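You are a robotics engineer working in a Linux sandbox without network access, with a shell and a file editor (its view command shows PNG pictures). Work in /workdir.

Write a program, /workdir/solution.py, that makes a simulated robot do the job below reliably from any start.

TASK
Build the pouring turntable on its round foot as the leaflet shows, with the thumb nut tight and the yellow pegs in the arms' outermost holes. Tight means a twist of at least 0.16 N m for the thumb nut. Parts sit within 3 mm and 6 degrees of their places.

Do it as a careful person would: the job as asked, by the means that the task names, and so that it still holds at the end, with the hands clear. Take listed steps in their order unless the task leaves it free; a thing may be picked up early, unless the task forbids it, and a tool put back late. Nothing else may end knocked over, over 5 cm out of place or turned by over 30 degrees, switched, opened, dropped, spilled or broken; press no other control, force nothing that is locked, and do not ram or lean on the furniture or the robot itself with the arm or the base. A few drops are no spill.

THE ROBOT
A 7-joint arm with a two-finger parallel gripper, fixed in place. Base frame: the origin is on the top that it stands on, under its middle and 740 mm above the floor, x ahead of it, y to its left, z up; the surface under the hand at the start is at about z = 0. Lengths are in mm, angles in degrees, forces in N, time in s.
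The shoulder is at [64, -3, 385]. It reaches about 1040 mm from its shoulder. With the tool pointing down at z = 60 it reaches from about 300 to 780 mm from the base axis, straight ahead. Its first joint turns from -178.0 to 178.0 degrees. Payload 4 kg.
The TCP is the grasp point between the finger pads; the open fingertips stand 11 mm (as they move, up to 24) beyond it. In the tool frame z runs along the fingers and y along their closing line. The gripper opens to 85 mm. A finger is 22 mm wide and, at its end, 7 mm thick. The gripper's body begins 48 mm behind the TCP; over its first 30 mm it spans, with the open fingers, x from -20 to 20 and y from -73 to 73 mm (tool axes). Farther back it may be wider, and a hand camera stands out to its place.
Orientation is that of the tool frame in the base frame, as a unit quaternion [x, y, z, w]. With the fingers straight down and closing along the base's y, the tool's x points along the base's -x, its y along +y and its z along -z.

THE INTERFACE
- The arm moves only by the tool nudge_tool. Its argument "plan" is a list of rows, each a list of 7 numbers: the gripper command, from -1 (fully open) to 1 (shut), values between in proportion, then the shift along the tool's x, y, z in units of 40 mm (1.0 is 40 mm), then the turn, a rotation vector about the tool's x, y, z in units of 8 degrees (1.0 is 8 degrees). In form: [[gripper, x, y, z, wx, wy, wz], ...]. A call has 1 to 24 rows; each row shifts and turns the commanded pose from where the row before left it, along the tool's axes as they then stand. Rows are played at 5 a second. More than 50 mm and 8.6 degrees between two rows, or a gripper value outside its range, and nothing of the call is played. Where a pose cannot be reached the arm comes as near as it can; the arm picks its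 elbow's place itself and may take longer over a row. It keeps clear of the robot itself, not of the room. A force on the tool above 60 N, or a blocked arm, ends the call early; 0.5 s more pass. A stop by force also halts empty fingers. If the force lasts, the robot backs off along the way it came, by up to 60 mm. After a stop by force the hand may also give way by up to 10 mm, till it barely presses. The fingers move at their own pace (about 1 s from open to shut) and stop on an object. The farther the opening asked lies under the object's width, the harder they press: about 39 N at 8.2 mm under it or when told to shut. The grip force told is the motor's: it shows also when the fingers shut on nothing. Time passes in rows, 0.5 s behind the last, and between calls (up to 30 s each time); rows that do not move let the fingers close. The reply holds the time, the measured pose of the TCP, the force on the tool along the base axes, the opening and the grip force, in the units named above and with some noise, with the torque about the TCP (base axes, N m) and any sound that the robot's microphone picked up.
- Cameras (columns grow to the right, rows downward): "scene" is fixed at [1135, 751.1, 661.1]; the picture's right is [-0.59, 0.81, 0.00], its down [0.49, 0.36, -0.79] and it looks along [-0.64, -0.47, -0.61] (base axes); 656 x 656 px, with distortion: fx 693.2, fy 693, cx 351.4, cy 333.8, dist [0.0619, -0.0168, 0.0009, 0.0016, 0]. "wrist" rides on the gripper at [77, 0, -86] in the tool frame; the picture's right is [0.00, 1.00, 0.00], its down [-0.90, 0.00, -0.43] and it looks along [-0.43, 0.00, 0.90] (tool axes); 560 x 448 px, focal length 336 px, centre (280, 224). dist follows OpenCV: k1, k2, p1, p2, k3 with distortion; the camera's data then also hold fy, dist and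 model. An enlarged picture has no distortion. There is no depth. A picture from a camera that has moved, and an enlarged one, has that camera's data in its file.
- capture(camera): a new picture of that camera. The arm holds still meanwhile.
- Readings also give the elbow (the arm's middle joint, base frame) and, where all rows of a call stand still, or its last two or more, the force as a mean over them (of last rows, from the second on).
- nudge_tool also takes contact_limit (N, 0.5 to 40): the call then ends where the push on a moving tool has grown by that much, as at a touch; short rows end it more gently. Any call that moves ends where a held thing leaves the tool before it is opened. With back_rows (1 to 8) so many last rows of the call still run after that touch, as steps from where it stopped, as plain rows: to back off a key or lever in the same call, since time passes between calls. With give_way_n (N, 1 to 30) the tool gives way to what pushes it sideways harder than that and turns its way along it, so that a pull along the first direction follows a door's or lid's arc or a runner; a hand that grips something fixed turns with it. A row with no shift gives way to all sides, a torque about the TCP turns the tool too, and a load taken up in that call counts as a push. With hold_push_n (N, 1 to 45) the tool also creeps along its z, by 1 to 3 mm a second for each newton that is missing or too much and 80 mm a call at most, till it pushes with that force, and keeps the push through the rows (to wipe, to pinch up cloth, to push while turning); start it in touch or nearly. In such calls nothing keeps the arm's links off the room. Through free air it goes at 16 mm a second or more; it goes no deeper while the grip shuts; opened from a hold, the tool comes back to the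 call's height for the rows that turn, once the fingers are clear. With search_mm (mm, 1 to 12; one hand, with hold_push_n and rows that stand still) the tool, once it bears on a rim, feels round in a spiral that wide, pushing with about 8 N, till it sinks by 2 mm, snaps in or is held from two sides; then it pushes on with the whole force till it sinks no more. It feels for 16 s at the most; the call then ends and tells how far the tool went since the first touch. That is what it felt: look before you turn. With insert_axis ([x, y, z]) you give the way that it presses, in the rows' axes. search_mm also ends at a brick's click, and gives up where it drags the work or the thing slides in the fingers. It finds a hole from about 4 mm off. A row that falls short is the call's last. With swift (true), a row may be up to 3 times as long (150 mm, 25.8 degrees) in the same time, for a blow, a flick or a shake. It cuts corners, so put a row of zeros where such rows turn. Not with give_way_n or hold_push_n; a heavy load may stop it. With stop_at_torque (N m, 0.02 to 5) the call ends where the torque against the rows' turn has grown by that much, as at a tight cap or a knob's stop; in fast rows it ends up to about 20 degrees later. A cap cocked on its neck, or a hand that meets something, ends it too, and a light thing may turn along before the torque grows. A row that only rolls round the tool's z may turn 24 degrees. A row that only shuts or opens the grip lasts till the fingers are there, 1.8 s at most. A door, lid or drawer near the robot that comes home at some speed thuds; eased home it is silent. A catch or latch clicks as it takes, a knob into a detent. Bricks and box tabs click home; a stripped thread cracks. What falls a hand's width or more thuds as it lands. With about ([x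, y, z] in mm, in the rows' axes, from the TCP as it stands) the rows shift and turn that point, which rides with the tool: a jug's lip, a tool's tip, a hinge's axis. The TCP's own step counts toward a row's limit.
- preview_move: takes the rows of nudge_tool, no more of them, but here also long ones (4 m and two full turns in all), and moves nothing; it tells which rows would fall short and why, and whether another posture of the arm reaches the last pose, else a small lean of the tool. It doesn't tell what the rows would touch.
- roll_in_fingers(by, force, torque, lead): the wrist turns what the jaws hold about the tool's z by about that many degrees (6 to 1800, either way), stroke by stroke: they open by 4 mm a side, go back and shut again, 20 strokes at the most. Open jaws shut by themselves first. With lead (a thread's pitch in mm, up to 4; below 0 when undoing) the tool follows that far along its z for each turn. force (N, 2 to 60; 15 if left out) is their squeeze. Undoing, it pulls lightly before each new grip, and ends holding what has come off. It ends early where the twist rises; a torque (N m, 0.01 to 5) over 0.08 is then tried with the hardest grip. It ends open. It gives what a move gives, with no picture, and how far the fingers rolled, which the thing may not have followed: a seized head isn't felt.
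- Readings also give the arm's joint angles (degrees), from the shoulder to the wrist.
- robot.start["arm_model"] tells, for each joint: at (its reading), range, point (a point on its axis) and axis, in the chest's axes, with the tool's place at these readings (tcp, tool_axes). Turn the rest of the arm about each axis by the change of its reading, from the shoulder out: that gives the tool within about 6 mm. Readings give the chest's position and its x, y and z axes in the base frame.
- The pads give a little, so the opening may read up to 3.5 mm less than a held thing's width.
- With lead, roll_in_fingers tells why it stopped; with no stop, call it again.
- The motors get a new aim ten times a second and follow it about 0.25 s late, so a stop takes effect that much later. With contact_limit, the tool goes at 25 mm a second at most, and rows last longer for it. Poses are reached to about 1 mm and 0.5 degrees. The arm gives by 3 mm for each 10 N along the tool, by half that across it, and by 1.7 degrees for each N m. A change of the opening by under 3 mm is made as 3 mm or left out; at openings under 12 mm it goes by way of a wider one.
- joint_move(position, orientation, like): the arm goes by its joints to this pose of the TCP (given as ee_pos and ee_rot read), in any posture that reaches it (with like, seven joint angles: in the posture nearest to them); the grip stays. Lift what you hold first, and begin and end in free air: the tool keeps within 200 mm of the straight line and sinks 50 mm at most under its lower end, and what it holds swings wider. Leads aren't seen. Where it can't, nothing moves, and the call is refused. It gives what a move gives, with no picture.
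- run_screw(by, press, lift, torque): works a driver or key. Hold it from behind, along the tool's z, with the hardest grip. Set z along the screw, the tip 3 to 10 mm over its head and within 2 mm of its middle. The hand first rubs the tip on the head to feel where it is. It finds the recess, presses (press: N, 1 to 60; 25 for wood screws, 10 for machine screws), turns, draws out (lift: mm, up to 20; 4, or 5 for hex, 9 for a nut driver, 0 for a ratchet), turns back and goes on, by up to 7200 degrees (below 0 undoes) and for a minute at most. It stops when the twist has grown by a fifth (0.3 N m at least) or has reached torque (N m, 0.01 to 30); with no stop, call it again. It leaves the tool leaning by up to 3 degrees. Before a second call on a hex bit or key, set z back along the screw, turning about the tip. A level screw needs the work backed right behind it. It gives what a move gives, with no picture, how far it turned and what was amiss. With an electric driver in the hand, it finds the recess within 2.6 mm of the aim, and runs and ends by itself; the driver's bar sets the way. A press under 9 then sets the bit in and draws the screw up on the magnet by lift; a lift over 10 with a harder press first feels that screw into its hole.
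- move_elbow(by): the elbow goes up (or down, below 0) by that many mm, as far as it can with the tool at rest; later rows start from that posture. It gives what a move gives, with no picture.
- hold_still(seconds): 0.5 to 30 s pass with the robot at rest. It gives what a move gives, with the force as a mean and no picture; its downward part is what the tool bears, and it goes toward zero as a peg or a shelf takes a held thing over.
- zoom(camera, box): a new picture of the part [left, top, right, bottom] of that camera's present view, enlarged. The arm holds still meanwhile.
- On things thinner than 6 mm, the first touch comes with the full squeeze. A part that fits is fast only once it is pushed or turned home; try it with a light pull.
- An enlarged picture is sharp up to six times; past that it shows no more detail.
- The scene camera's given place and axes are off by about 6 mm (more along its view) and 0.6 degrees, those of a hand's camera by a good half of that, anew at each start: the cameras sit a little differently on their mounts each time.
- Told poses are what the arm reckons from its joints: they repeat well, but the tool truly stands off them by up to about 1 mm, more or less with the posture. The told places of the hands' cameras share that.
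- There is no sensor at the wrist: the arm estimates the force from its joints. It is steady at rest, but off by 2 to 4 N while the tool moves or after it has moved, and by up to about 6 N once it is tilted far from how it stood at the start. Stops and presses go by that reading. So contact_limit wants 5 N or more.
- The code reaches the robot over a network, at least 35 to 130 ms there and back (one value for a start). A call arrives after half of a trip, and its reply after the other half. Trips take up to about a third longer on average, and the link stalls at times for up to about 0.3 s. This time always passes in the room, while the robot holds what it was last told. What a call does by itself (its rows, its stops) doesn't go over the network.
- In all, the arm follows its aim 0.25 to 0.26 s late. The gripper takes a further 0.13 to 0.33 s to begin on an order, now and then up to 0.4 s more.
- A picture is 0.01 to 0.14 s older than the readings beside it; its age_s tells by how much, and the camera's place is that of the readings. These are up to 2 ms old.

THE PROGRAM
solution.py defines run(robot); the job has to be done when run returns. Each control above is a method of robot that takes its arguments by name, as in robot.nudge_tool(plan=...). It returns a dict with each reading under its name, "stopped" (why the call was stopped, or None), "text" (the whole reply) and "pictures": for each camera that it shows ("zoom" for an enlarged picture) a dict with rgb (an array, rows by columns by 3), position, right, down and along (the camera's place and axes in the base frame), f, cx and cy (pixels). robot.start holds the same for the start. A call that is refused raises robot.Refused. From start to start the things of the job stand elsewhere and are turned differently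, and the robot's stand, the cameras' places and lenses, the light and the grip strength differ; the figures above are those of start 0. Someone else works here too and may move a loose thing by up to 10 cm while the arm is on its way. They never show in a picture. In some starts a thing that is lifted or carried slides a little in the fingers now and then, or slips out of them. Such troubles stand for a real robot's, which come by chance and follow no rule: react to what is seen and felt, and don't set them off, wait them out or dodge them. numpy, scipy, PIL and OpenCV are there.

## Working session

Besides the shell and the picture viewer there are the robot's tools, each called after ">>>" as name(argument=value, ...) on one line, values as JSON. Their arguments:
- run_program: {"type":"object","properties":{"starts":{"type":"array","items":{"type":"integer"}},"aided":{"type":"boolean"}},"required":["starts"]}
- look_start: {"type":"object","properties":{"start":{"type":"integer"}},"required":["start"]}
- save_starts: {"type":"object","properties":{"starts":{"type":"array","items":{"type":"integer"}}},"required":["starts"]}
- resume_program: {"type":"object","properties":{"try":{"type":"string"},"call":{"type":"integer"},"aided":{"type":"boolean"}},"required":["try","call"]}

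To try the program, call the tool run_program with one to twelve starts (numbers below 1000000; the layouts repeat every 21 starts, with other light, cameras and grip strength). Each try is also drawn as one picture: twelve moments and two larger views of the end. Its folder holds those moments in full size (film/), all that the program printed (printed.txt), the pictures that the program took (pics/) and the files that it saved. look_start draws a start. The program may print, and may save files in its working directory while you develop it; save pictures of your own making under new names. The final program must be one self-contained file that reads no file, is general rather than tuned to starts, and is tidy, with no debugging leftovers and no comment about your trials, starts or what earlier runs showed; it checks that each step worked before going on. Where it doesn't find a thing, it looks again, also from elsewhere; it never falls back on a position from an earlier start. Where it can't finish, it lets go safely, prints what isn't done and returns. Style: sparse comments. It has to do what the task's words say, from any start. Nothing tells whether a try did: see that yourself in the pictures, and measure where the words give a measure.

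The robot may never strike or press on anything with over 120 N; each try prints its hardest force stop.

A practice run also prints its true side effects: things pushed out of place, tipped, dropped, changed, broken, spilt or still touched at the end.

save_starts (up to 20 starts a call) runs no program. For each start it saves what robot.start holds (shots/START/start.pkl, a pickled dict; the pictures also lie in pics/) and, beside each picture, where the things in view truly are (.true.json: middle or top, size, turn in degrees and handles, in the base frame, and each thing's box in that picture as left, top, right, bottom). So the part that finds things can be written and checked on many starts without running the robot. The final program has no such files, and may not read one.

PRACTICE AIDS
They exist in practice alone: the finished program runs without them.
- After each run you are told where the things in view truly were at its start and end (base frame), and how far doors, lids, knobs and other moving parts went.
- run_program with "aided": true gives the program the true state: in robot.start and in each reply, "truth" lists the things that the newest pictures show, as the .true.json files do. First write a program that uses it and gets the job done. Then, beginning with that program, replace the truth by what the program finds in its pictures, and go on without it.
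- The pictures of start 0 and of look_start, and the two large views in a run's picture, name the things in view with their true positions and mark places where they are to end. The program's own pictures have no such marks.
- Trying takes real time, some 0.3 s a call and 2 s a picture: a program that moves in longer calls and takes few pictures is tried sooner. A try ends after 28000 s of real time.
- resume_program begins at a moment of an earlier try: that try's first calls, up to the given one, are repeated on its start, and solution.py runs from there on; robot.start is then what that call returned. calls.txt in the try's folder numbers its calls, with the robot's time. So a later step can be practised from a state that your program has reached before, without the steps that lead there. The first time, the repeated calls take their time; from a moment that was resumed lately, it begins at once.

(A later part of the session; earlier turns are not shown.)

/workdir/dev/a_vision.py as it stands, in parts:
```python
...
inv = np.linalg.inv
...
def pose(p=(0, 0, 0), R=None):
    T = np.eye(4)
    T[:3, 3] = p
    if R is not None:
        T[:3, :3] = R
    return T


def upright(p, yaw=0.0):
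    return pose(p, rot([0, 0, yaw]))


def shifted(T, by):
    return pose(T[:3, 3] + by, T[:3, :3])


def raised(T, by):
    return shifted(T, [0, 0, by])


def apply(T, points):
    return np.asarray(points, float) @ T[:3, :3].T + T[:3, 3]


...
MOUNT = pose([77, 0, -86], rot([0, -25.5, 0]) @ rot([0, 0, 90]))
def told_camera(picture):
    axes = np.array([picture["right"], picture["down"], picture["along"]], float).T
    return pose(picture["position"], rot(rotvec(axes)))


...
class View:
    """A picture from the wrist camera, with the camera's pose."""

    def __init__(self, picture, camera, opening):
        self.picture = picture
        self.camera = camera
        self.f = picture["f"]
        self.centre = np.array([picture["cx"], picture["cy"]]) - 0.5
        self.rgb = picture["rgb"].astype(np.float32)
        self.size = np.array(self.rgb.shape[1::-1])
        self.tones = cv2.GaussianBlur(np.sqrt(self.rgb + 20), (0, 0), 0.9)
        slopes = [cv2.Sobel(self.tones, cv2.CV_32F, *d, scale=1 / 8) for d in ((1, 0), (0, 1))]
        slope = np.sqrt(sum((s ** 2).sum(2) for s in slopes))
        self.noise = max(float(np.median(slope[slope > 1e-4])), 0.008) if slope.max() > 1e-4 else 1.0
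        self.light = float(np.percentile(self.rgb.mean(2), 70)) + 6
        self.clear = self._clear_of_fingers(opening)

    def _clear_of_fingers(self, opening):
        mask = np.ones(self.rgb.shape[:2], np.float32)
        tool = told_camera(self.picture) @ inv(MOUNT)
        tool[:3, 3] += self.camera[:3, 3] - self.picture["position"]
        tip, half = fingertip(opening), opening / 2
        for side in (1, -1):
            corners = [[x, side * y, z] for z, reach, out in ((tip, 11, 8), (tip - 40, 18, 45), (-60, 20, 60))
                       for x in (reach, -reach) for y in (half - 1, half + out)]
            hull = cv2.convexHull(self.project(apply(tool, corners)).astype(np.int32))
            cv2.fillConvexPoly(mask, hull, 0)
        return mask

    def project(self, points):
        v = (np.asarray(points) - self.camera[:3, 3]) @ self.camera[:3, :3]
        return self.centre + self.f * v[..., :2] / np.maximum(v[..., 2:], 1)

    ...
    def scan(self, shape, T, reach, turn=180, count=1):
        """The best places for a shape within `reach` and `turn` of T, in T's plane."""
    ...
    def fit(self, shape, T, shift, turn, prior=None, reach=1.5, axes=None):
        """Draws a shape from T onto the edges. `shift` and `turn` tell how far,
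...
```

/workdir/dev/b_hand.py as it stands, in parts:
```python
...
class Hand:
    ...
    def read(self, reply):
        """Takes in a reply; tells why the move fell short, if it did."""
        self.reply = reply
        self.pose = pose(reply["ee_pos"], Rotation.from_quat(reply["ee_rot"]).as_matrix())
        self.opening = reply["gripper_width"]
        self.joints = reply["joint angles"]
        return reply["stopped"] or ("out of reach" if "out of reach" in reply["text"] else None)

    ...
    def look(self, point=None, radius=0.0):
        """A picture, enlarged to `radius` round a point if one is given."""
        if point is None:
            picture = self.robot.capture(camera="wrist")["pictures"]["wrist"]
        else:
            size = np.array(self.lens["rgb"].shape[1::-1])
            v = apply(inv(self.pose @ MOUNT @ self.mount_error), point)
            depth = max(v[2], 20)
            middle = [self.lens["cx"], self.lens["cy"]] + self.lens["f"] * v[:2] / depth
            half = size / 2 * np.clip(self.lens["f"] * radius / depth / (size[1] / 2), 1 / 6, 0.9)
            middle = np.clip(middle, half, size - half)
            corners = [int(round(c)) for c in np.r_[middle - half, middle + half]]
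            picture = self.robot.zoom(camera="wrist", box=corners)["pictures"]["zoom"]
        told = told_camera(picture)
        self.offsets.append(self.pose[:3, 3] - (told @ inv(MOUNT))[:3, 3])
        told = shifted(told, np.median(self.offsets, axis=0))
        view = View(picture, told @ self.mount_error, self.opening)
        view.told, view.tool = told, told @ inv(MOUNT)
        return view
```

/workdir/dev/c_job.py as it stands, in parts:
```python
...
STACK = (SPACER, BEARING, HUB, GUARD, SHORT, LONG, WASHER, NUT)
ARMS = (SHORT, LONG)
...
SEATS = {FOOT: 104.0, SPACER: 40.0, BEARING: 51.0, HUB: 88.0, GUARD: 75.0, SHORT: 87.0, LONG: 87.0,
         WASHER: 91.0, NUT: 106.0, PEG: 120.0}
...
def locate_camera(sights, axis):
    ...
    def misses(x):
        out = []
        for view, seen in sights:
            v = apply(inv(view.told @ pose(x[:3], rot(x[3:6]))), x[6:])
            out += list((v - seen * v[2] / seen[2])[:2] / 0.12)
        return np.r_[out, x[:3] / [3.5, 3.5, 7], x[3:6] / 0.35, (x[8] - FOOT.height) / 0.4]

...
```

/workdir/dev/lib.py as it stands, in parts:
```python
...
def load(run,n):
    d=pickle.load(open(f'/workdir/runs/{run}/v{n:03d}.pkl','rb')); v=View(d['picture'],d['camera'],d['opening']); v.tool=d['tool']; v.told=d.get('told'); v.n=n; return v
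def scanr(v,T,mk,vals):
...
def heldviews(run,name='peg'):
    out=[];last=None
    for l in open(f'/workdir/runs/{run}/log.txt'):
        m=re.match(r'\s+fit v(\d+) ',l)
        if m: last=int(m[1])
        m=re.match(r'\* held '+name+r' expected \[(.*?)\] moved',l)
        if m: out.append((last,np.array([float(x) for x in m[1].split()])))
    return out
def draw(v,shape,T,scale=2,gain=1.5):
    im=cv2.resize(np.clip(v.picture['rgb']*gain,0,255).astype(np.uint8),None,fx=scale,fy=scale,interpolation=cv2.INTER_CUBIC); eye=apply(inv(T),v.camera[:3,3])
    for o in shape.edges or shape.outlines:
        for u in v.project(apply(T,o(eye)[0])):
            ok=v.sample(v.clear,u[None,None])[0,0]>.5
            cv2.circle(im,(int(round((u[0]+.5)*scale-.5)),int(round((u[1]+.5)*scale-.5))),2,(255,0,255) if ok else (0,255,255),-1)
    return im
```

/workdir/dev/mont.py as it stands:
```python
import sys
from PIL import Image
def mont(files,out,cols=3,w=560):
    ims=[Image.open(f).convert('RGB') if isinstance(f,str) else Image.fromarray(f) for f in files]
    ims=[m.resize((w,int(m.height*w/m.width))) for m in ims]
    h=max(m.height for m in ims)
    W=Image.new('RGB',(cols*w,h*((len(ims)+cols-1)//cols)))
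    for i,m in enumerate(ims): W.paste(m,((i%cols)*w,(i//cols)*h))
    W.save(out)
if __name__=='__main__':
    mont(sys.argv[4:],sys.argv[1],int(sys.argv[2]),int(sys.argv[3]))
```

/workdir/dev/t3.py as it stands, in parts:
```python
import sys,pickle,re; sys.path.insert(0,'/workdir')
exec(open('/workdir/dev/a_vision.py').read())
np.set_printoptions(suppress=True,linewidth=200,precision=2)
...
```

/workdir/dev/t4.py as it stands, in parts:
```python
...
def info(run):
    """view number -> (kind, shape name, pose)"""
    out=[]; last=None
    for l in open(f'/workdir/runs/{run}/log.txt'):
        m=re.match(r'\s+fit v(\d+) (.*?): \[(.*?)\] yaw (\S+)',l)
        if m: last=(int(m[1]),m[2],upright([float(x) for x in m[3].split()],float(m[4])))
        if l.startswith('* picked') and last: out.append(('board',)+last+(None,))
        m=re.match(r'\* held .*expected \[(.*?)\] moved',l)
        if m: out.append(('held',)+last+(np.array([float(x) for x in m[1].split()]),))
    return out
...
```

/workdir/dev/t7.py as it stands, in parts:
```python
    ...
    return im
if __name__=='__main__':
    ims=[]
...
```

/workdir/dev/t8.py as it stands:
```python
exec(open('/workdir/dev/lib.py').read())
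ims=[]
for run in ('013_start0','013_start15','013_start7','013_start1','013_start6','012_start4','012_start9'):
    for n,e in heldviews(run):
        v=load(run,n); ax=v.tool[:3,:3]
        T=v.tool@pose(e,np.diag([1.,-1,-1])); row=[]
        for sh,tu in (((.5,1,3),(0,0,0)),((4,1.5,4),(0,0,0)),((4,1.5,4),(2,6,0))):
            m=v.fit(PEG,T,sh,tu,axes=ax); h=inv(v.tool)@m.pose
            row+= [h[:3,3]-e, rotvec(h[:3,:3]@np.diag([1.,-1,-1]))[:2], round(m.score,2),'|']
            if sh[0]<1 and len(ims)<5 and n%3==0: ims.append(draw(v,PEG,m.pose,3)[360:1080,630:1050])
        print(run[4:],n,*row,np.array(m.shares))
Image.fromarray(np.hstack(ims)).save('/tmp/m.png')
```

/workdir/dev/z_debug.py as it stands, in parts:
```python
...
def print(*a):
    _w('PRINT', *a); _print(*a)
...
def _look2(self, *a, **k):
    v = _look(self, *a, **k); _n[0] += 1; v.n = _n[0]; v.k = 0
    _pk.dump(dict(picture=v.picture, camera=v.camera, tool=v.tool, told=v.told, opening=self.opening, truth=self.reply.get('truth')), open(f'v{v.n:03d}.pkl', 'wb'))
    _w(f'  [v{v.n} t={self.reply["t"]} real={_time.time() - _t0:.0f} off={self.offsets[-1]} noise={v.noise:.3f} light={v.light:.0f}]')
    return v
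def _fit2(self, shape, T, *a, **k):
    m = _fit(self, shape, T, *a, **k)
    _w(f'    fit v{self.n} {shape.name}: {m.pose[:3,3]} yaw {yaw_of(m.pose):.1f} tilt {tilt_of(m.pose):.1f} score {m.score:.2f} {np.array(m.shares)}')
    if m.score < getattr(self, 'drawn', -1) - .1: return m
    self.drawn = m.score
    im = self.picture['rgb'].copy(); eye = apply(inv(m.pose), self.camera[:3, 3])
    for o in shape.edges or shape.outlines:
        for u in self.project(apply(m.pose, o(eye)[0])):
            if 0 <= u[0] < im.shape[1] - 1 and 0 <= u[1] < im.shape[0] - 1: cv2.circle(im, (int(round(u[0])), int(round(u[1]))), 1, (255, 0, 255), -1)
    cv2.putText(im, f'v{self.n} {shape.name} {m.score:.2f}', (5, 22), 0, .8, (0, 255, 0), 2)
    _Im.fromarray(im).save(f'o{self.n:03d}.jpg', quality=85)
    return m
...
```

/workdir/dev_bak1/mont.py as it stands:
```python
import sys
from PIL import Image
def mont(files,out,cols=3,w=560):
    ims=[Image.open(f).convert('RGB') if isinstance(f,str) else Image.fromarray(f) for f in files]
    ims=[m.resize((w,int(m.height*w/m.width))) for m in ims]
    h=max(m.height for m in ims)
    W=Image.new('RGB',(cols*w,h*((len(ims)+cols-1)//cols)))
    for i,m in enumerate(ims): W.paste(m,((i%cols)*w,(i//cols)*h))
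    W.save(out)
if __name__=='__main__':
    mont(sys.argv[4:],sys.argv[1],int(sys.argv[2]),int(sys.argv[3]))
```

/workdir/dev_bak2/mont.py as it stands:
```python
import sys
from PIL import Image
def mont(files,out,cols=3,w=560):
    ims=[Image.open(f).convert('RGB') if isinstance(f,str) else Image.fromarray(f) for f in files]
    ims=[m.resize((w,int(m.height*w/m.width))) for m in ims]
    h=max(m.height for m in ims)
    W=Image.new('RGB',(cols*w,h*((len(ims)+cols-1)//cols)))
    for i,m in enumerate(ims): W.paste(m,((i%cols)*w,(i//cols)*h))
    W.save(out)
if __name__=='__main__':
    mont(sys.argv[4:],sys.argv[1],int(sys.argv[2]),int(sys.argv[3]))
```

View /tmp/m.png

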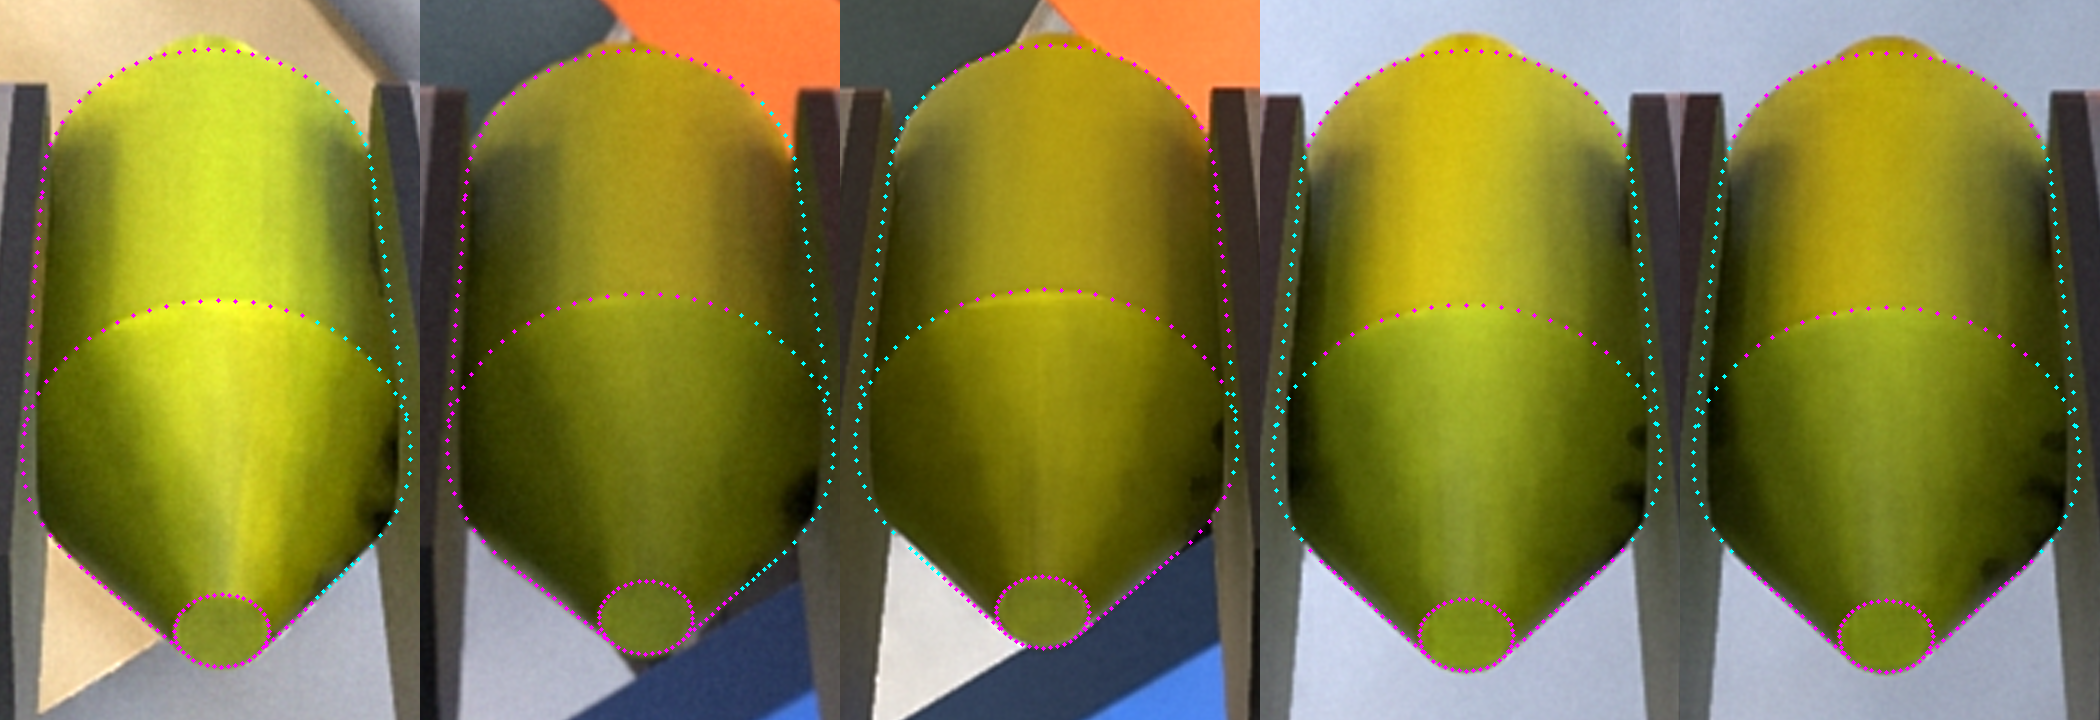

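```bash
cd /workdir; for s in 2 3 0; do echo == $s; grep -B8 -E '^\* placed long' runs/013_start$s/log.txt | head -24 | cut -c1-200; done; for s in 0 1 2 3 5 6 7 15; do echo == $s; grep -E '^\* (placed|down)' runs/013_start$s/log.txt | grep -v peg | cut -c1-120; done
```

```text
== 2
    scan v45 long arm: [411. 262.  95.]@172=0.63
    fit v45 long arm: [409.6  260.74  88.54] yaw 171.4 tilt 0.0 score 0.44 [0.69 0.49 0.   0.57  nan  nan  nan]
    scan v45 long arm: [413. 262.  99.]@172=0.59
    fit v45 long arm: [409.62 260.75  88.72] yaw 171.4 tilt 0.0 score 0.44 [0.7  0.52 0.   0.52  nan  nan  nan]
    scan v45 long arm: [413. 262. 103.]@172=0.47
    fit v45 long arm: [409.69 260.71  94.65] yaw 170.6 tilt 0.0 score 0.57 [0.43 0.26 1.    nan  nan  nan  nan]
    scan v45 long arm: [413. 262. 107.]@172=0.36
    fit v45 long arm: [409.7  260.7   94.65] yaw 171.8 tilt 0.0 score 0.67 [0.47 0.53 1.    nan  nan  nan  nan]
* placed long arm [0.08 0.04 7.65] 0.67 [0.47 0.53 1.    nan  nan  nan  nan]
== 3
    scan v45 long arm: [478. 217.  91.]@161=0.68
    fit v45 long arm: [478.35 216.95  88.21] yaw 161.6 tilt 0.0 score 0.59 [0.99 0.99 0.07 0.32  nan  nan  nan]
    scan v45 long arm: [480. 217.  95.]@161=0.65
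    fit v45 long arm: [478.37 216.95  88.32] yaw 161.7 tilt 0.0 score 0.59 [0.97 0.99 0.09 0.32  nan  nan  nan]
    scan v45 long arm: [482. 217.  99.]@161=0.61
    fit v45 long arm: [478.39 216.96  88.46] yaw 161.4 tilt 0.0 score 0.56 [0.97 0.87 0.1  0.29  nan  nan  nan]
    scan v45 long arm: [482. 217. 103.]@161=0.52
    fit v45 long arm: [478.46 216.94  94.56] yaw 160.6 tilt 0.0 score 0.63 [0.49 0.39 1.    nan  nan  nan  nan]
* placed long arm [ 0.01 -0.03  7.56] 0.63 [0.49 0.39 1.    nan  nan  nan  nan]
== 0
    scan v45 long arm: [440. 210. 103.]@164=0.45
    fit v45 long arm: [436.95 211.3   99.74] yaw 164.7 tilt 0.0 score 0.26 [0.03 0.31 0.45  nan  nan  nan  nan]
    scan v45 long arm: [440. 210. 107.]@164=0.32
    fit v45 long arm: [436.96 211.33 101.01] yaw 164.7 tilt 0.0 score 0.26 [0.03 0.29 0.45  nan  nan  nan  nan]
    scan v45 long arm: [440. 213. 111.]@164=0.27
    fit v45 long arm: [436.96 211.33 103.14] yaw 164.6 tilt 0.0 score 0.15 [0.06 0.27 0.14  nan  nan  nan  nan]
    scan v45 long arm: [439. 214. 115.]@164=0.23
    fit v45 long arm: [436.96 211.28 109.21] yaw 166.7 tilt 0.0 score 0.11 [0.12 0.16 0.05  nan  nan  nan  nan]
* placed long arm [-0.02 -0.07  4.48] 0.47 [0.48 0.5  0.62 0.27  nan  nan  nan]
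--
  >> t 239.2 [406.0, 220.9, 105.8] yaw -17 F [0.5, -0.7, 0.8] w 42.0 j [62, 47, 42, 116, -54, 35, 0] 
  >> t 240.8 [406.1, 221.2, 150.8] yaw -17 F [1.5, -0.9, 0.0] w 42.0 j [66, 42, 48, 115, -46, 40, -6] 
  [v49 t=240.8 real=255 off=[0.89 0.27 0.18] noise=0.050 light=117]
    scan v49 spindle: [437. 211. 104.]@0=0.96
    fit v49 spindle: [436.87 211.18 104.  ] yaw -0.0 tilt 0.0 score 1.00 [1. 1. 1. 1.]
  [v50 t=240.8 real=255 off=[0.89 0.37 0.27] noise=0.051 light=152]
    scan v50 long arm: [437. 211.  87.]@164=0.70
    fit v50 long arm: [436.91 211.29  86.54] yaw 163.0 tilt 0.0 score 0.75 [0.97 0.86 0.17 1.    nan  nan  nan]
* placed long arm [ 0.04  0.12 -0.46] 0.75 [0.97 0.86 0.17 1.    nan  nan  nan]
== 0
* down brass spacer 0 left [-0.46  0.06  8.67] short 8.5 False
* placed brass spacer [-0.24  0.21  0.16] 0.81 [0.64 0.79 0.98]
* down thrust bearing 0 left [ 0.55 -0.29 48.3 ] short 0 True
* down thrust bearing 1 left [0.23 0.4  0.4 ] short 0 True
* placed thrust bearing [-0.06  0.03 -0.03] 0.71 [0.69 0.49 0.96]
* down hub 0 left [-0.12  0.    0.02] short 0 False
* placed hub [ 0.2   0.03 -0.19] 0.87 [0.81 0.87 0.85 0.88 0.97]
* down drip guard 0 left [ 0.01 -0.15  0.62] short 0 False
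* placed drip guard [ 0.08 -0.04  0.2 ] 0.55 [0.42 0.49 0.72]
* down short arm 0 left [-0.17 -0.47  0.68] short 0 True
* placed short arm [ 0.07 -0.11  0.31] 0.66 [0.57 0.95 0.97 0.16 0.08 0.93  nan 1.  ]
* down long arm 0 left [0.62 0.19 6.34] short 0 True
* down long arm 1 left [0.82 0.19 6.34] short 0 True
* down long arm 2 left [-0.17 -0.26  0.54] short 0 True
* placed long arm [-0.02 -0.07  4.48] 0.47 [0.48 0.5  0.62 0.27  nan  nan  nan]
* down long arm 0 left [-0.46  0.25  0.41] short 0 True
* placed long arm [ 0.04  0.12 -0.46] 0.75 [0.97 0.86 0.17 1.    nan  nan  nan]
* down steel washer 0 left [0.53 0.18 0.14] short 0 False
* placed steel washer [ 0.31 -0.12 -0.64] 0.85 [0.88 0.84 0.83]
* down thumb nut 0 left [-0.07 -0.15  7.56] short 0 True
* placed thumb nut [-0.02  0.04 -0.11] 0.82 [1.   0.65]
== 1
* down brass spacer 0 left [0.15 0.55 9.08] short 9.2 False
* placed brass spacer [-0.24  0.2   0.23] 0.8 [0.62 0.82 0.98]
* down thrust bearing 0 left [ 0.6   0.72 49.42] short 0 True
* down thrust bearing 1 left [0.11 0.08 1.02] short 0 True
* placed thrust bearing [ 0.13 -0.07  1.26] 0.8 [0.64 0.83 0.92]
* down hub 0 left [ 0.25 -0.02  0.77] short 0 False
* placed hub [ 0.3   0.01 -0.41] 0.9 [0.79 0.8  0.92 0.99 1.  ]
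* down drip guard 0 left [ 0.24 -0.32  1.33] short 0 True
* placed drip guard [ 0.04  0.01 -0.25] 0.6 [0.52 0.55 0.75]
* down short arm 0 left [0.16 0.09 1.  ] short 0 True
* placed short arm [0.05 0.08 0.13] 0.79 [0.78 1.   1.   0.2  0.53 1.    nan 1.  ]
* down long arm 0 left [ 0.48  0.54 12.  ] short 0 True
* down long arm 1 left [0.08 0.04 1.1 ] short 0 True
* placed long arm [0.   0.11 0.03] 0.72 [0.98 0.78 0.13 1.    nan  nan  nan]
* down steel washer 0 left [-0.12 -0.02  0.9 ] short 0 True
* placed steel washer [0.02 0.18 0.38] 0.93 [0.83 0.98 0.98]
* down thumb nut 0 left [0.13 0.02 8.33] short 0 True
* placed thumb nut [ 0.07 -0.03 -0.74] 0.85 [1.  0.7]
== 2
* down brass spacer 0 left [-0.21 -0.46  8.45] short 8.3 False
* placed brass spacer [-0.17  0.02  0.83] 0.82 [0.67 0.85 0.96]
* down thrust bearing 0 left [ 0.5   0.48 47.47] short 0 True
* down thrust bearing 1 left [ 0.21 -0.68  0.47] short 0 True
* placed thrust bearing [ 0.21 -0.12  1.11] 0.81 [0.64 0.94 0.85]
* down hub 0 left [ 0.33 -0.36 -0.18] short 0 False
* placed hub [-0.1   0.05 -0.55] 0.92 [0.83 0.82 0.96 0.99 1.  ]
* down drip guard 0 left [0.11 0.06 0.84] short 0 True
* placed drip guard [-0.09 -0.04  0.54] 0.56 [0.65 0.04 1.  ]
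* down short arm 0 left [-0.04  0.13  0.36] short 0 False
* placed short arm [-0.12  0.11 -0.67] 0.57 [0.63 0.26 0.94 0.1  0.2  0.88  nan 1.  ]
* down long arm 0 left [ 0.42  0.57 11.57] short 0 True
* down long arm 1 left [-0.08 -0.03  0.67] short 0 True
* placed long arm [0.08 0.04 7.65] 0.67 [0.47 0.53 1.    nan  nan  nan  nan]
== 3
* down brass spacer 0 left [0.4  0.03 6.84] short 7.7 False
* placed brass spacer [ 0.22 -0.21  0.27] 0.78 [0.64 0.71 0.98]
* down thrust bearing 0 left [ 0.26 -0.12 46.89] short 0 True
* down thrust bearing 1 left [-0.49 -0.46 -0.11] short 0 True
* placed thrust bearing [-0.09  0.04  1.3 ] 0.8 [0.6 0.9 0.9]
* down hub 0 left [ 0.61 -0.   -0.12] short 0 False
* placed hub [ 0.1  -0.08 -0.18] 0.93 [0.88 0.88 0.95 0.96 1.  ]
* down drip guard 0 left [0.31 0.01 0.55] short 0 False
* placed drip guard [-0.04 -0.03  0.28] 0.61 [0.52 0.51 0.81]
* down short arm 0 left [-0.38 -0.28  0.14] short 0 True
* placed short arm [-0.3   0.04  0.07] 0.63 [0.31 0.74 0.83 0.29 0.33 0.93  nan 1.  ]
* down long arm 0 left [-0.17 -0.03  0.37] short 0 True
* placed long arm [ 0.01 -0.03  7.56] 0.63 [0.49 0.39 1.    nan  nan  nan  nan]
== 5
* down brass spacer 0 left [0.39 0.3  4.4 ] short 5.7 False
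* placed brass spacer [ 0.05 -0.09  1.57] 0.82 [0.64 0.84 0.98]
* down thrust bearing 0 left [ 0.42 -0.05 -0.26] short 0 False
* placed thrust bearing [ 0.05  0.05 -0.16] 0.82 [0.64 0.95 0.86]
* down hub 0 left [ 0.42 -0.08 -0.61] short 0 True
* placed hub [-0.08  0.02 -0.83] 0.89 [0.83 0.89 0.95 0.82 0.97]
* down drip guard 0 left [-0.13  0.4   0.29] short 0 True
* placed drip guard [-0.06  0.04  0.11] 0.59 [0.37 0.7  0.71]
* down short arm 0 left [ 0.06  0.81 -0.08] short 0 False
* placed short arm [-0.13  0.06 -1.22] 0.8 [0.76 0.98 1.   0.05 0.94 0.85  nan 1.  ]
* down long arm 0 left [ 0.26  0.58 -0.03] short 0 True
* placed long arm [ 0.02  0.12 -0.68] 0.62 [0.7  0.72 0.07 1.    nan  nan  nan]
== 6
* down brass spacer 0 left [0.1  0.72 9.04] short 8.5 False
* placed brass spacer [-0.16  0.09  0.93] 0.81 [0.67 0.84 0.92]
* down thrust bearing 0 left [ 0.7  -0.02  1.35] short 0 True
* placed thrust bearing [ 0.26 -0.15  1.09] 0.83 [0.64 0.96 0.89]
* down hub 0 left [0.15 0.06 0.58] short 0 True
* placed hub [-0.05  0.04 -0.54] 0.94 [0.86 0.93 0.95 0.99 1.  ]
* down drip guard 0 left [ 0.16 -0.06  2.03] short 0 True
* down drip guard 1 left [0.06 0.34 2.03] short 0 True
* placed drip guard [-0.11  0.07  0.96] 0.5 [0.38 0.29 0.84]
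* down short arm 0 left [0.49 0.13 1.69] short 0 True
* down short arm 1 left [0.59 0.13 1.59] short 0 True
* placed short arm [-0.07 -0.14  1.07] 0.7 [0.8  1.   0.85 0.29 0.   0.95  nan 1.  ]
* down long arm 0 left [ 0.05 -0.46  5.77] short 0 True
* down long arm 1 left [ 0.15 -0.36  5.97] short 0 True
* down long arm 2 left [ 0.02 -0.24  0.97] short 0 True
* placed long arm [0.02 0.02 0.64] 0.86 [1.   0.89 0.54 1.    nan  nan  nan]
* down steel washer 0 left [0.1  0.08 0.95] short 0 True
* placed steel washer [-0.23  0.22  0.29] 0.89 [0.79 0.91 0.98]
* down thumb nut 0 left [0.23 0.24 8.21] short 0 True
* placed thumb nut [-0.24 -0.25  0.41] 0.86 [1.   0.72]
== 7
* down brass spacer 0 left [-0.56 -0.31  4.99] short 5.5 False
* placed brass spacer [ 0.14 -0.1   0.74] 0.77 [0.67 0.74 0.92]
* down thrust bearing 0 left [-0.15 -0.42 43.28] short 0 True
* down thrust bearing 1 left [-0.29 -0.49 45.68] short 0 True
* down thrust bearing 2 left [-0.98 -0.12 48.48] short 0 True
* down thrust bearing 3 left [ 0.22 -0.09 47.98] short 0 True
* down thrust bearing 4 left [-0.37  0.19  1.68] short 0 True
* placed thrust bearing [ 0.1  -0.22 -0.32] 0.85 [0.76 0.91 0.88]
* down hub 0 left [-0.14 -0.68 -1.6 ] short 0 True
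* placed hub [-0.08 -0.12 -0.23] 0.94 [0.83 0.9  0.99 0.96 1.  ]
* down drip guard 0 left [ 0.26 -0.29 -0.8 ] short 0 False
* placed drip guard [-0.04  0.01 -0.63] 0.47 [0.47 0.09 0.85]
* down short arm 0 left [-0.13 -0.45 -1.24] short 0 False
* placed short arm [ 0.31 -0.08 -2.28] 0.68 [0.78 0.68 1.   0.13 0.31 0.85  nan 1.  ]
* down long arm 0 left [ 0.09 -0.48 -1.39] short 0 False
* placed long arm [-0.05 -0.04 -2.38] 0.77 [0.97 1.   0.1  1.    nan  nan  nan]
* down steel washer 0 left [-0.02 -0.36 -2.  ] short 0 False
* placed steel washer [-0.06 -0.17 -1.15] 0.92 [0.83 1.   0.92]
* down thumb nut 0 left [-0.3   0.09  8.69] short 0 True
* placed thumb nut [-0.04  0.01  0.53] 0.79 [1.   0.58]
== 15
* down brass spacer 0 left [-0.05  0.59  8.52] short 8.7 False
* placed brass spacer [-0.15  0.11  0.38] 0.77 [0.69 0.62 1.  ]
* down thrust bearing 0 left [ 0.66  0.37 49.73] short 0 True
* down thrust bearing 1 left [ 0.47  0.16 50.53] short 0 True
* down thrust bearing 2 left [-0.19  0.25  1.03] short 0 True
* placed thrust bearing [-0.18  0.15  0.91] 0.67 [0.62 0.49 0.9 ]
* down hub 0 left [-0.07 -0.43  0.67] short 0 True
* placed hub [ 0.06 -0.12  0.41] 0.79 [0.6  0.7  0.74 0.9  1.  ]
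* down drip guard 0 left [ 0.18 -0.2   1.42] short 0 True
* placed drip guard [ 0.09 -0.05  1.46] 0.47 [0.47 0.07 0.88]
* down short arm 0 left [ 0.24 -0.11  1.99] short 0 True
* down short arm 1 left [ 0.74 -0.11  1.99] short 0 True
* placed short arm [ 0.12 -0.06  2.95] 0.42 [0.53 0.65 0.81 0.09 0.33 0.42  nan 0.08]
* down short arm 0 left [ 0.65 -0.64  1.36] short 0 True
* placed short arm [ 0.13 -0.13  1.68] 0.64 [0.76 0.48 1.   0.1  0.2  0.93  nan 1.  ]
* down long arm 0 left [ 0.82  0.25 12.31] short 0 True
* down long arm 1 left [0.12 0.85 6.41] short 0 True
* down long arm 2 left [0.13 0.31 6.41] short 0 True
* down long arm 3 left [0.31 0.9  6.31] short 0 True
* down long arm 4 left [0.08 0.44 0.91] short 0 True
* placed long arm [-0.09 -0.15  1.24] 0.74 [1.   0.79 0.16 1.    nan  nan  nan]
* down steel washer 0 left [ 0.27 -0.12  0.71] short 0 True
* placed steel washer [0.03 0.09 0.36] 0.8 [0.79 0.78 0.82]
* down thumb nut 0 left [-0.08 -0.    8.03] short 0 True
* placed thumb nut [-0.26 -0.24 -0.19] 0.85 [1.  0.7]
```

```bash
cd /workdir; python3 - <<'E'
p='/workdir/dev/a_vision.py'; s=open(p).read()
s=s.replace('''    def __init__(self, picture, camera, opening):
        self.picture = picture
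        self.camera = camera
''','''    def __init__(self, picture, tool, mount_error, opening):
        self.tool = tool
        self.camera = tool @ MOUNT @ mount_error
''')
s=s.replace('''        tool = told_camera(self.picture) @ inv(MOUNT)
        tool[:3, 3] += self.camera[:3, 3] - self.picture["position"]
''','')
s=s.replace("self.project(apply(tool, corners))","self.project(apply(self.tool, corners))")
s=s.replace('''"""A picture from the wrist camera, with the camera's pose."""''','''"""A picture from the wrist camera, with the poses of the tool and the camera."""''')
open(p,'w').write(s)
p='/workdir/dev/b_hand.py'; s=open(p).read()
s=s.replace('''        told = told_camera(picture)
        self.offsets.append(self.pose[:3, 3] - (told @ inv(MOUNT))[:3, 3])
        told = shifted(told, np.median(self.offsets, axis=0))
        view = View(picture, told @ self.mount_error, self.opening)
        view.told, view.tool = told, told @ inv(MOUNT)
        return view
''','''        tool = told_camera(picture) @ inv(MOUNT)
        self.offsets.append(self.pose[:3, 3] - tool[:3, 3])
        return View(picture, shifted(tool, np.median(self.offsets, axis=0)), self.mount_error, self.opening)
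''')
open(p,'w').write(s)
p='/workdir/dev/c_job.py'; s=open(p).read()
s=s.replace("view.told @","view.tool @ MOUNT @")
open(p,'w').write(s)
p='/workdir/dev/z_debug.py'; s=open(p).read()
s=s.replace("picture=v.picture, camera=v.camera, tool=v.tool, told=v.told,","picture=dict(rgb=v.rgb.astype(np.uint8), f=v.f, cx=v.centre[0] + .5, cy=v.centre[1] + .5), camera=v.camera, tool=v.tool,")
s=s.replace("self.picture['rgb'].copy()","self.rgb.astype(np.uint8)")
open(p,'w').write(s)
p='/workdir/dev/lib.py'; s=open(p).read()
s=s.replace("v=View(d['picture'],d['camera'],d['opening']); v.tool=d['tool']; v.told=d.get('told');","v=View(d['picture'],d['tool'],inv(d['tool']@MOUNT)@d['camera'],d['opening']);")
s=s.replace("v.picture['rgb']*gain","v.rgb*gain")
open(p,'w').write(s)
E
grep -n "told" dev/[abc]_*.py; python3 dev/t8.py | awk '{print}' | cut -c1-200
cat > dev/t9.py <<'E'
exec(open('/workdir/dev/lib.py').read())
def placedviews(run):
    out=[];last=None;axis=None;first=None
    for l in open(f'/workdir/runs/{run}/log.txt'):
        m=re.match(r'\s+fit v(\d+) (.*?): \[(.*?)\] yaw (\S+)',l)
        if m:
            if m[2]=='spindle': axis=[float(x) for x in m[3].split()]
            if not last or last[0]!=int(m[1]): first=float(m[4])
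            last=(int(m[1]),m[2],[float(x) for x in m[3].split()])
        if l.startswith('* placed'): out.append((last[0],last[1],axis,first,last[2]))
    return out
S={s.name:s for s in STACK}
if __name__=='__main__':
  for name in sys.argv[1:]:
    sh=S[name]; print(name)
    for run in sorted(glob.glob('/workdir/runs/013_*')):
        run=run.split('/')[-1]
        for n,nm,axis,yaw,_ in placedviews(run):
            if nm!=name: continue
            v=load(run,n); seat=upright([*axis[:2],SEATS[sh]],yaw); row=[]
            for shape in (sh,replace(sh,edges=())):
                fits=[]
                for by in range(0,int(104+sh.height-seat[2,3]),4):
                    start=v.scan(sh,raised(seat,by),2,turn=12 if sh in ARMS else 45)[0]
                    m=v.fit(shape,start.pose,(.2,.2,3),(0,0,5 if sh.symmetry else 0),prior=pose(raised(seat,by)[:3,3],start.pose[:3,:3]))
                    fits.append((m.pose[2,3]-seat[2,3],m.score,start.score,m.shares))
                hi=[f for f in fits if f[0]>3.5]
                row+=[np.array(fits[0][:3]),np.array(fits[0][3]),np.array(max(hi,key=lambda f:f[1])[:3]) if hi else '-','|']
            print('  ',run[9:],n,*row)
E
python3 dev/t9.py 'long arm' 'short arm' 'drip guard'
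```

```text
dev/a_vision.py:275:def told_camera(picture):
dev/b_hand.py:162:        tool = told_camera(picture) @ inv(MOUNT)
start0 65 [-0.01  0.07 -0.51] [0. 0.] 0.92 | [-0.    0.07 -0.52] [0. 0.] 0.92 | [-0.15  0.1  -0.37] [0.22 0.16] 0.92 | [1.   0.81 0.95  nan]
start0 70 [ 0.51 -0.05 -0.8 ] [-0.  0.] 0.98 | [ 0.76 -0.06 -1.09] [-0.  0.] 0.98 | [ 0.05 -0.05 -0.35] [0.   0.71] 0.99 | [1.   0.96 1.    nan]
start0 75 [ 0.12 -0.01 -0.45] [-0.  0.] 0.94 | [ 0.15 -0.02 -0.48] [-0.  0.] 0.93 | [ 0.05 -0.02 -0.39] [-0.11  0.09] 0.94 | [1.   0.85 0.97  nan]
start0 80 [ 0.46  0.07 -0.51] [0. 0.] 0.94 | [ 0.66  0.07 -0.72] [0. 0.] 0.94 | [ 0.38  0.09 -0.46] [0.16 0.31] 0.96 | [1.   0.92 0.97  nan]
start15 73 [ 0.52  0.22 -0.5 ] [0. 0.] 0.85 | [ 0.65  0.22 -0.65] [0. 0.] 0.85 | [ 0.53  0.24 -0.53] [0.12 0.08] 0.87 | [1.   0.85 0.75  nan]
start15 78 [ 0.14  0.27 -0.56] [0. 0.] 0.9 | [ 0.7   0.28 -1.23] [0. 0.] 0.9 | [ 0.02  0.3  -0.43] [0.48 0.24] 0.92 | [0.94 0.85 0.95  nan]
start15 83 [ 0.12  0.23 -0.52] [0. 0.] 0.9 | [ 0.15  0.23 -0.56] [0. 0.] 0.9 | [ 0.05  0.25 -0.45] [0.14 0.07] 0.91 | [1.   0.79 0.93  nan]
start15 88 [-0.31  0.22  0.4 ] [-0. -0.] 0.89 | [-0.39  0.22  0.49] [-0. -0.] 0.89 | [-0.4   0.22  0.51] [-0.05  0.01] 0.91 | [1.   0.81 0.93  nan]
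start7 64 [-1.   -0.01  1.39] [-0. -0.] 0.9 | [-1.2  -0.02  1.62] [-0.  0.] 0.91 | [-1.32 -0.02  1.74] [-0.01  0.15] 0.9 | [1.   0.81 0.9   nan]
start7 69 [-0.47 -0.05  1.02] [-0.  0.] 0.94 | [-0.57 -0.05  1.13] [-0.  0.] 0.94 | [-0.93 -0.07  1.53] [-0.1   0.35] 0.95 | [1.   0.88 0.97  nan]
start7 74 [-0.56  0.01  1.31] [0. 0.] 0.98 | [-0.68  0.    1.46] [0. 0.] 0.98 | [-1.05  0.    1.83] [0.08 0.42] 0.98 | [1.   0.96 0.97  nan]
start7 79 [-1.12 -0.05  1.42] [-0. -0.] 0.93 | [-1.41 -0.05  1.76] [-0. -0.] 0.93 | [-1.36 -0.06  1.7 ] [-0.08 -0.06] 0.92 | [1.   0.85 0.9   nan]
start1 60 [ 0.21 -0.17 -0.84] [-0.  0.] 0.9 | [ 0.25 -0.17 -0.89] [-0.  0.] 0.91 | [ 0.13 -0.19 -0.79] [-0.13  0.14] 0.91 | [1.   0.84 0.9   nan]
start1 65 [ 0.37 -0.16 -0.72] [-0.  0.] 0.94 | [ 0.47 -0.17 -0.83] [-0.  0.] 0.94 | [ 0.42 -0.19 -0.78] [-0.17  0.01] 0.96 | [1.   0.92 0.95  nan]
start1 70 [ 0.45 -0.08 -0.68] [0. 0.] 0.93 | [ 0.56 -0.08 -0.81] [0. 0.] 0.93 | [ 0.39 -0.06 -0.65] [0.13 0.17] 0.93 | [1.   0.84 0.95  nan]
start1 75 [ 0.15 -0.18 -0.9 ] [-0.  0.] 0.91 | [ 0.18 -0.18 -0.94] [-0.  0.] 0.9 | [ 0.17 -0.21 -0.92] [-0.23 -0.04] 0.91 | [1.   0.84 0.9   nan]
start1 92 [ 0.6  -0.11 -1.  ] [0. 0.] 0.94 | [ 0.79 -0.1  -1.22] [ 0. -0.] 0.94 | [ 0.81 -0.08 -1.23] [ 0.14 -0.03] 0.94 | [1.   0.88 0.95  nan]
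start6 68 [ 0.43  0.1  -0.57] [ 0. -0.] 0.95 | [ 0.52  0.11 -0.67] [ 0. -0.] 0.95 | [ 0.69  0.12 -0.85] [ 0.13 -0.2 ] 0.94 | [1.   0.88 0.95  nan]
start6 73 [ 0.17  0.07 -0.27] [-0. -0.] 0.95 | [ 0.21  0.07 -0.31] [ 0. -0.] 0.95 | [ 0.71  0.08 -0.82] [-0.01 -0.5 ] 0.94 | [1.   0.88 0.95  nan]
start6 78 [ 0.55  0.15 -0.4 ] [0. 0.] 0.93 | [ 0.86  0.17 -0.75] [ 0. -0.] 0.94 | [ 0.84  0.19 -0.71] [ 0.24 -0.19] 0.93 | [1.   0.81 0.97  nan]
start6 83 [ 0.32  0.13 -0.14] [-0. -0.] 0.84 | [ 0.62  0.13 -0.49] [-0. -0.] 0.78 | [ 0.88  0.13 -0.71] [ 0.14 -1.2 ] 0.96 | [0.98 0.96 0.95  nan]
start6 104 [ 0.49  0.03 -0.67] [-0. -0.] 0.94 | [ 0.62  0.02 -0.83] [-0. -0.] 0.95 | [ 0.91  0.02 -1.13] [-0.04 -0.33] 0.94 | [1.   0.88 0.95  nan]
start6 116 [ 0.56  0.02 -0.82] [-0.  0.] 0.93 | [ 0.66  0.02 -0.93] [-0. -0.] 0.93 | [ 0.79  0.   -1.07] [-0.16 -0.13] 0.92 | [0.98 0.79 0.97  nan]
start6 129 [ 0.66  0.07 -0.6 ] [-0.  0.] 0.99 | [ 0.78  0.07 -0.75] [-0. -0.] 0.99 | [ 0.95  0.07 -0.93] [-0.06 -0.18] 1.0 | [ 1.  1.  1. nan]
start4 47 [-0.36  0.21  0.24] [ 0. -0.] 0.99 | [-0.59  0.22  0.46] [ 0. -0.] 0.98 | [-0.36  0.22  0.26] [ 0.03 -0.25] 0.98 | [1.   0.96 0.97  nan]
start4 52 [0.03 0.19 0.24] [-0. -0.] 0.96 | [0.05 0.19 0.22] [-0. -0.] 0.96 | [0.15 0.17 0.13] [-0.16 -0.13] 0.97 | [1.   0.92 0.97  nan]
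start4 57 [0.24 0.13 0.05] [-0.  0.] 0.97 | [ 0.3   0.12 -0.02] [-0.  0.] 0.97 | [0.06 0.09 0.21] [-0.37  0.06] 0.95 | [1.   0.89 0.97  nan]
start4 62 [ 0.57  0.19 -0.08] [-0.  0.] 0.96 | [ 0.7   0.19 -0.2 ] [-0.  0.] 0.96 | [ 0.57  0.17 -0.09] [-0.12  0.11] 0.96 | [1.   0.92 0.95  nan]
start9 44 [-0.17  0.15  0.41] [ 0. -0.] 0.95 | [-0.21  0.15  0.46] [ 0. -0.] 0.95 | [-0.16  0.16  0.43] [ 0.14 -0.26] 0.94 | [1.   0.88 0.93  nan]
start9 49 [-0.23  0.06  0.26] [0. 0.] 0.94 | [-0.27  0.06  0.3 ] [0. 0.] 0.94 | [-0.48  0.07  0.5 ] [0.03 0.24] 0.93 | [0.94 0.92 0.93  nan]
start9 54 [-0.21  0.18  0.35] [ 0. -0.] 0.95 | [-0.25  0.18  0.4 ] [0. 0.] 0.95 | [-0.35  0.21  0.5 ] [0.22 0.03] 0.97 | [1.   0.92 0.97  nan]
start9 63 [0.11 0.12 0.33] [0. 0.] 0.96 | [0.13 0.12 0.31] [0. 0.] 0.95 | [-0.02  0.13  0.45] [0.05 0.17] 0.95 | [1.   0.92 0.93  nan]
long arm
   0 45 [-0.77  0.78  0.66] [0.98 0.82 0.31 1.    nan  nan  nan] [5.35 0.46 0.56] | [-1.14  0.88  0.66] [0.98 0.78] [24.15  0.2   0.24] |
   0 50 [-0.45  0.75  0.7 ] [0.97 0.86 0.17 1.    nan  nan  nan] [6.47 0.64 0.33] | [-0.2   0.93  0.7 ] [0.97 0.9 ] [6.7  0.45 0.33] |
   1 45 [0.12 0.74 0.72] [1.   0.85 0.1  1.    nan  nan  nan] [6.45 0.61 0.47] | [0.32 0.91 0.72] [0.99 0.83] [6.04 0.46 0.47] |
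   15 58 [0.7  0.77 0.71] [1.   0.82 0.28 1.    nan  nan  nan] [7.72 0.53 0.48] | [0.88 0.91 0.71] [1.   0.82] [22.87  0.31  0.29] |
   2 45 [0.41 0.72 0.68] [0.99 0.9  0.   1.    nan  nan  nan] [8.27 0.67 0.29] | [0.54 0.95 0.68] [0.99 0.9 ] [8.6  0.51 0.29] |
   3 45 [0.58 0.61 0.73] [1.   0.99 0.07 0.39  nan  nan  nan] [7.61 0.63 0.42] | [0.65 0.99 0.73] [1.   0.99] [16.52  0.3   0.42] |
   5 48 [-0.72  0.72  0.68] [0.94 0.89 0.07 1.    nan  nan  nan] [6.13 0.48 0.45] | [-0.78  0.91  0.68] [0.94 0.88] [8.26 0.45 0.36] |
   6 53 [0.66 0.86 0.72] [1.   0.89 0.54 1.    nan  nan  nan] [7.49 0.55 0.42] | [0.94 0.93 0.72] [1.   0.86] [10.95  0.5   0.42] |
   7 45 [-2.55  0.76  0.68] [0.97 0.99 0.07 1.    nan  nan  nan] [3.63 0.63 0.56] | [-1.95  0.98  0.68] [0.97 0.99] [18.5   0.25  0.34] |
short arm
   0 38 [-0.04  0.69  0.67] [0.59 1.   1.   0.16 0.13 0.95  nan 1.  ] [11.73  0.4   0.33] | [0.37 0.86 0.67] [0.57 1.   1.  ] [14.58  0.41  0.33] |
   1 38 [0.32 0.76 0.65] [0.78 1.   1.   0.2  0.33 1.    nan 1.  ] [23.69  0.45  0.28] | [0.5  0.93 0.65] [0.78 1.   1.  ] [4.63 0.53 0.56] |
   15 46 [1.25 0.7  0.65] [0.78 1.   1.   0.03 0.18 0.93  nan 1.  ] [3.94 0.43 0.53] | [1.55 0.93 0.65] [0.79 1.   1.  ] [14.18  0.31  0.34] |
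   15 51 [1.24 0.71 0.65] [0.78 1.   1.   0.07 0.18 0.93  nan 1.  ] [26.46  0.43  0.24] | [1.76 0.93 0.65] [0.78 1.   1.  ] [12.77  0.36  0.35] |
   2 38 [-0.47  0.79  0.64] [0.68 1.   1.   0.13 0.87 0.88  nan 1.  ] [24.02  0.43  0.25] | [3.45 0.59 0.64] [0.92 0.42 0.42] [3.89 0.59 0.62] |
   3 38 [-0.26  0.69  0.68] [0.58 1.   0.95 0.25 0.12 0.9   nan 1.  ] [5.81 0.41 0.41] | [0.41 0.88 0.68] [0.62 1.   1.  ] [5.28 0.69 0.41] |
   5 41 [-1.09  0.75  0.65] [0.77 1.   1.   0.03 0.65 0.82  nan 1.  ] [20.66  0.44  0.3 ] | [-0.88  0.92  0.65] [0.76 1.   1.  ] [3.99 0.5  0.42] |
   6 46 [0.76 0.75 0.67] [0.8  1.   1.   0.31 0.18 0.95  nan 1.  ] [23.2   0.37  0.26] | [0.97 0.94 0.67] [0.81 1.   1.  ] [23.46  0.41  0.26] |
   7 38 [-2.21  0.71  0.64] [0.78 1.   1.   0.17 0.19 0.88  nan 1.  ] [29.53  0.43  0.23] | [-1.48  0.92  0.64] [0.77 1.   1.  ] [12.72  0.47  0.34] |
drip guard
   0 31 [0.06 0.71 0.28] [0.64 0.48 1.  ] [21.2   0.36  0.08] | [0.31 0.62 0.28] [0.63 0.6 ] [12.99  0.37  0.18] |
   1 31 [0.2  0.73 0.35] [0.68 0.52 1.  ] [14.47  0.35  0.16] | [-0.92  0.5   0.35] [0.61 0.4 ] [8.41 0.49 0.15] |
   15 39 [1.21 0.55 0.33] [0.6  0.04 1.  ] [15.88  0.27  0.12] | [1.76 0.56 0.33] [0.62 0.49] [5.03 0.41 0.21] |
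   2 31 [0.37 0.56 0.4 ] [0.65 0.04 1.  ] [11.33  0.37  0.2 ] | [-0.17  0.6   0.4 ] [0.41 0.79] [3.94 0.54 0.22] |
   3 31 [-0.17  0.72  0.36] [0.65 0.5  1.  ] [22.72  0.32  0.07] | [-0.57  0.59  0.36] [0.41 0.77] [13.06  0.38  0.17] |
   5 31 [-0.23  0.81  0.42] [0.82 0.61 1.  ] [15.19  0.38  0.16] | [0.13 0.63 0.42] [0.82 0.44] [6.72 0.5  0.16] |
   6 31 [0.85 0.66 0.34] [0.68 0.29 1.  ] [15.54  0.37  0.12] | [-0.15  0.67  0.34] [0.72 0.62] [15.63  0.39  0.12] |
   7 31 [-0.7   0.5   0.37] [0.47 0.16 0.87] [11.85  0.34  0.16] | [0.79 0.73 0.37] [0.7  0.76] [11.82  0.35  0.16] |
```

```bash
cd /workdir; ls runs/013_start1/film; python3 dev/mont.py /tmp/m.png 3 656 $(ls runs/013_start1/film/* | tail -1) $(ls runs/013_start5/film/* | tail -1) $(ls runs/013_start6/film/* | tail -1); python3 - <<'E'
import json,glob
for s in (0,1,5):
    th=json.load(open(glob.glob(f'/workdir/shots/{s}/pics/*scene.true.json')[0]))['things']
    for t in th:
        if t['name'] not in ('canvas peg',): print(s,{k:v for k,v in t.items() if k not in('box','box_px')})
    break
E
```

```text
00_0s.png
01_37s.png
02_74s.png
03_118s.png
04_169s.png
05_241s.png
06_542s.png
07_758s.png
08_992s.png
09_1166s.png
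10_1371s.png
11_1564s.png
0 {'name': 'turntable foot', 'centre': [437.0, 211.0, 52.0], 'size': [160.0, 160.0, 104.0], 'yaw': 170.0, 'tilt': 0, 'foot_top_z': [0.0, 104.0]}
0 {'name': 'brass spacer', 'centre': [273.0, 385.0, 15.0], 'size': [24.0, 23.0, 12.0], 'yaw': 171.0, 'tilt': 0, 'foot_top_z': [9.0, 21.0]}
0 {'name': 'thrust bearing', 'centre': [262.0, 316.0, 15.0], 'size': [36.0, 34.0, 11.0], 'yaw': 171.0, 'tilt': 0, 'foot_top_z': [9.0, 20.0]}
0 {'name': 'turntable hub', 'centre': [248.0, 227.0, 27.0], 'size': [40.0, 38.0, 37.0], 'yaw': -169.0, 'tilt': 0, 'foot_top_z': [9.0, 46.0]}
0 {'name': 'drip guard', 'centre': [121.0, 251.0, 16.0], 'size': [124.0, 124.0, 14.0], 'yaw': -179.0, 'tilt': 0, 'foot_top_z': [9.0, 23.0]}
0 {'name': 'short turntable arm', 'centre': [774.0, 273.0, 15.0], 'size': [201.0, 32.0, 12.0], 'yaw': -74.0, 'tilt': 0, 'foot_top_z': [9.0, 21.0]}
0 {'name': 'long turntable arm', 'centre': [851.0, 295.0, 15.0], 'size': [252.0, 32.0, 12.0], 'yaw': -74.0, 'tilt': 0, 'foot_top_z': [9.0, 21.0]}
0 {'name': 'steel washer', 'centre': [188.0, 403.0, 19.0], 'size': [30.0, 29.0, 3.0], 'yaw': 171.0, 'tilt': 0, 'foot_top_z': [17.0, 20.0]}
0 {'name': 'thumb nut', 'centre': [103.0, 401.0, 16.0], 'size': [30.0, 29.0, 14.0], 'yaw': 171.0, 'tilt': 0, 'foot_top_z': [9.0, 23.0]}
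0 {'name': 'parts board', 'centre': [174.0, 299.0, 9.0], 'size': [260.0, 300.0, 17.0], 'yaw': 171.0, 'tilt': 0, 'foot_top_z': [0.0, 17.0]}
```

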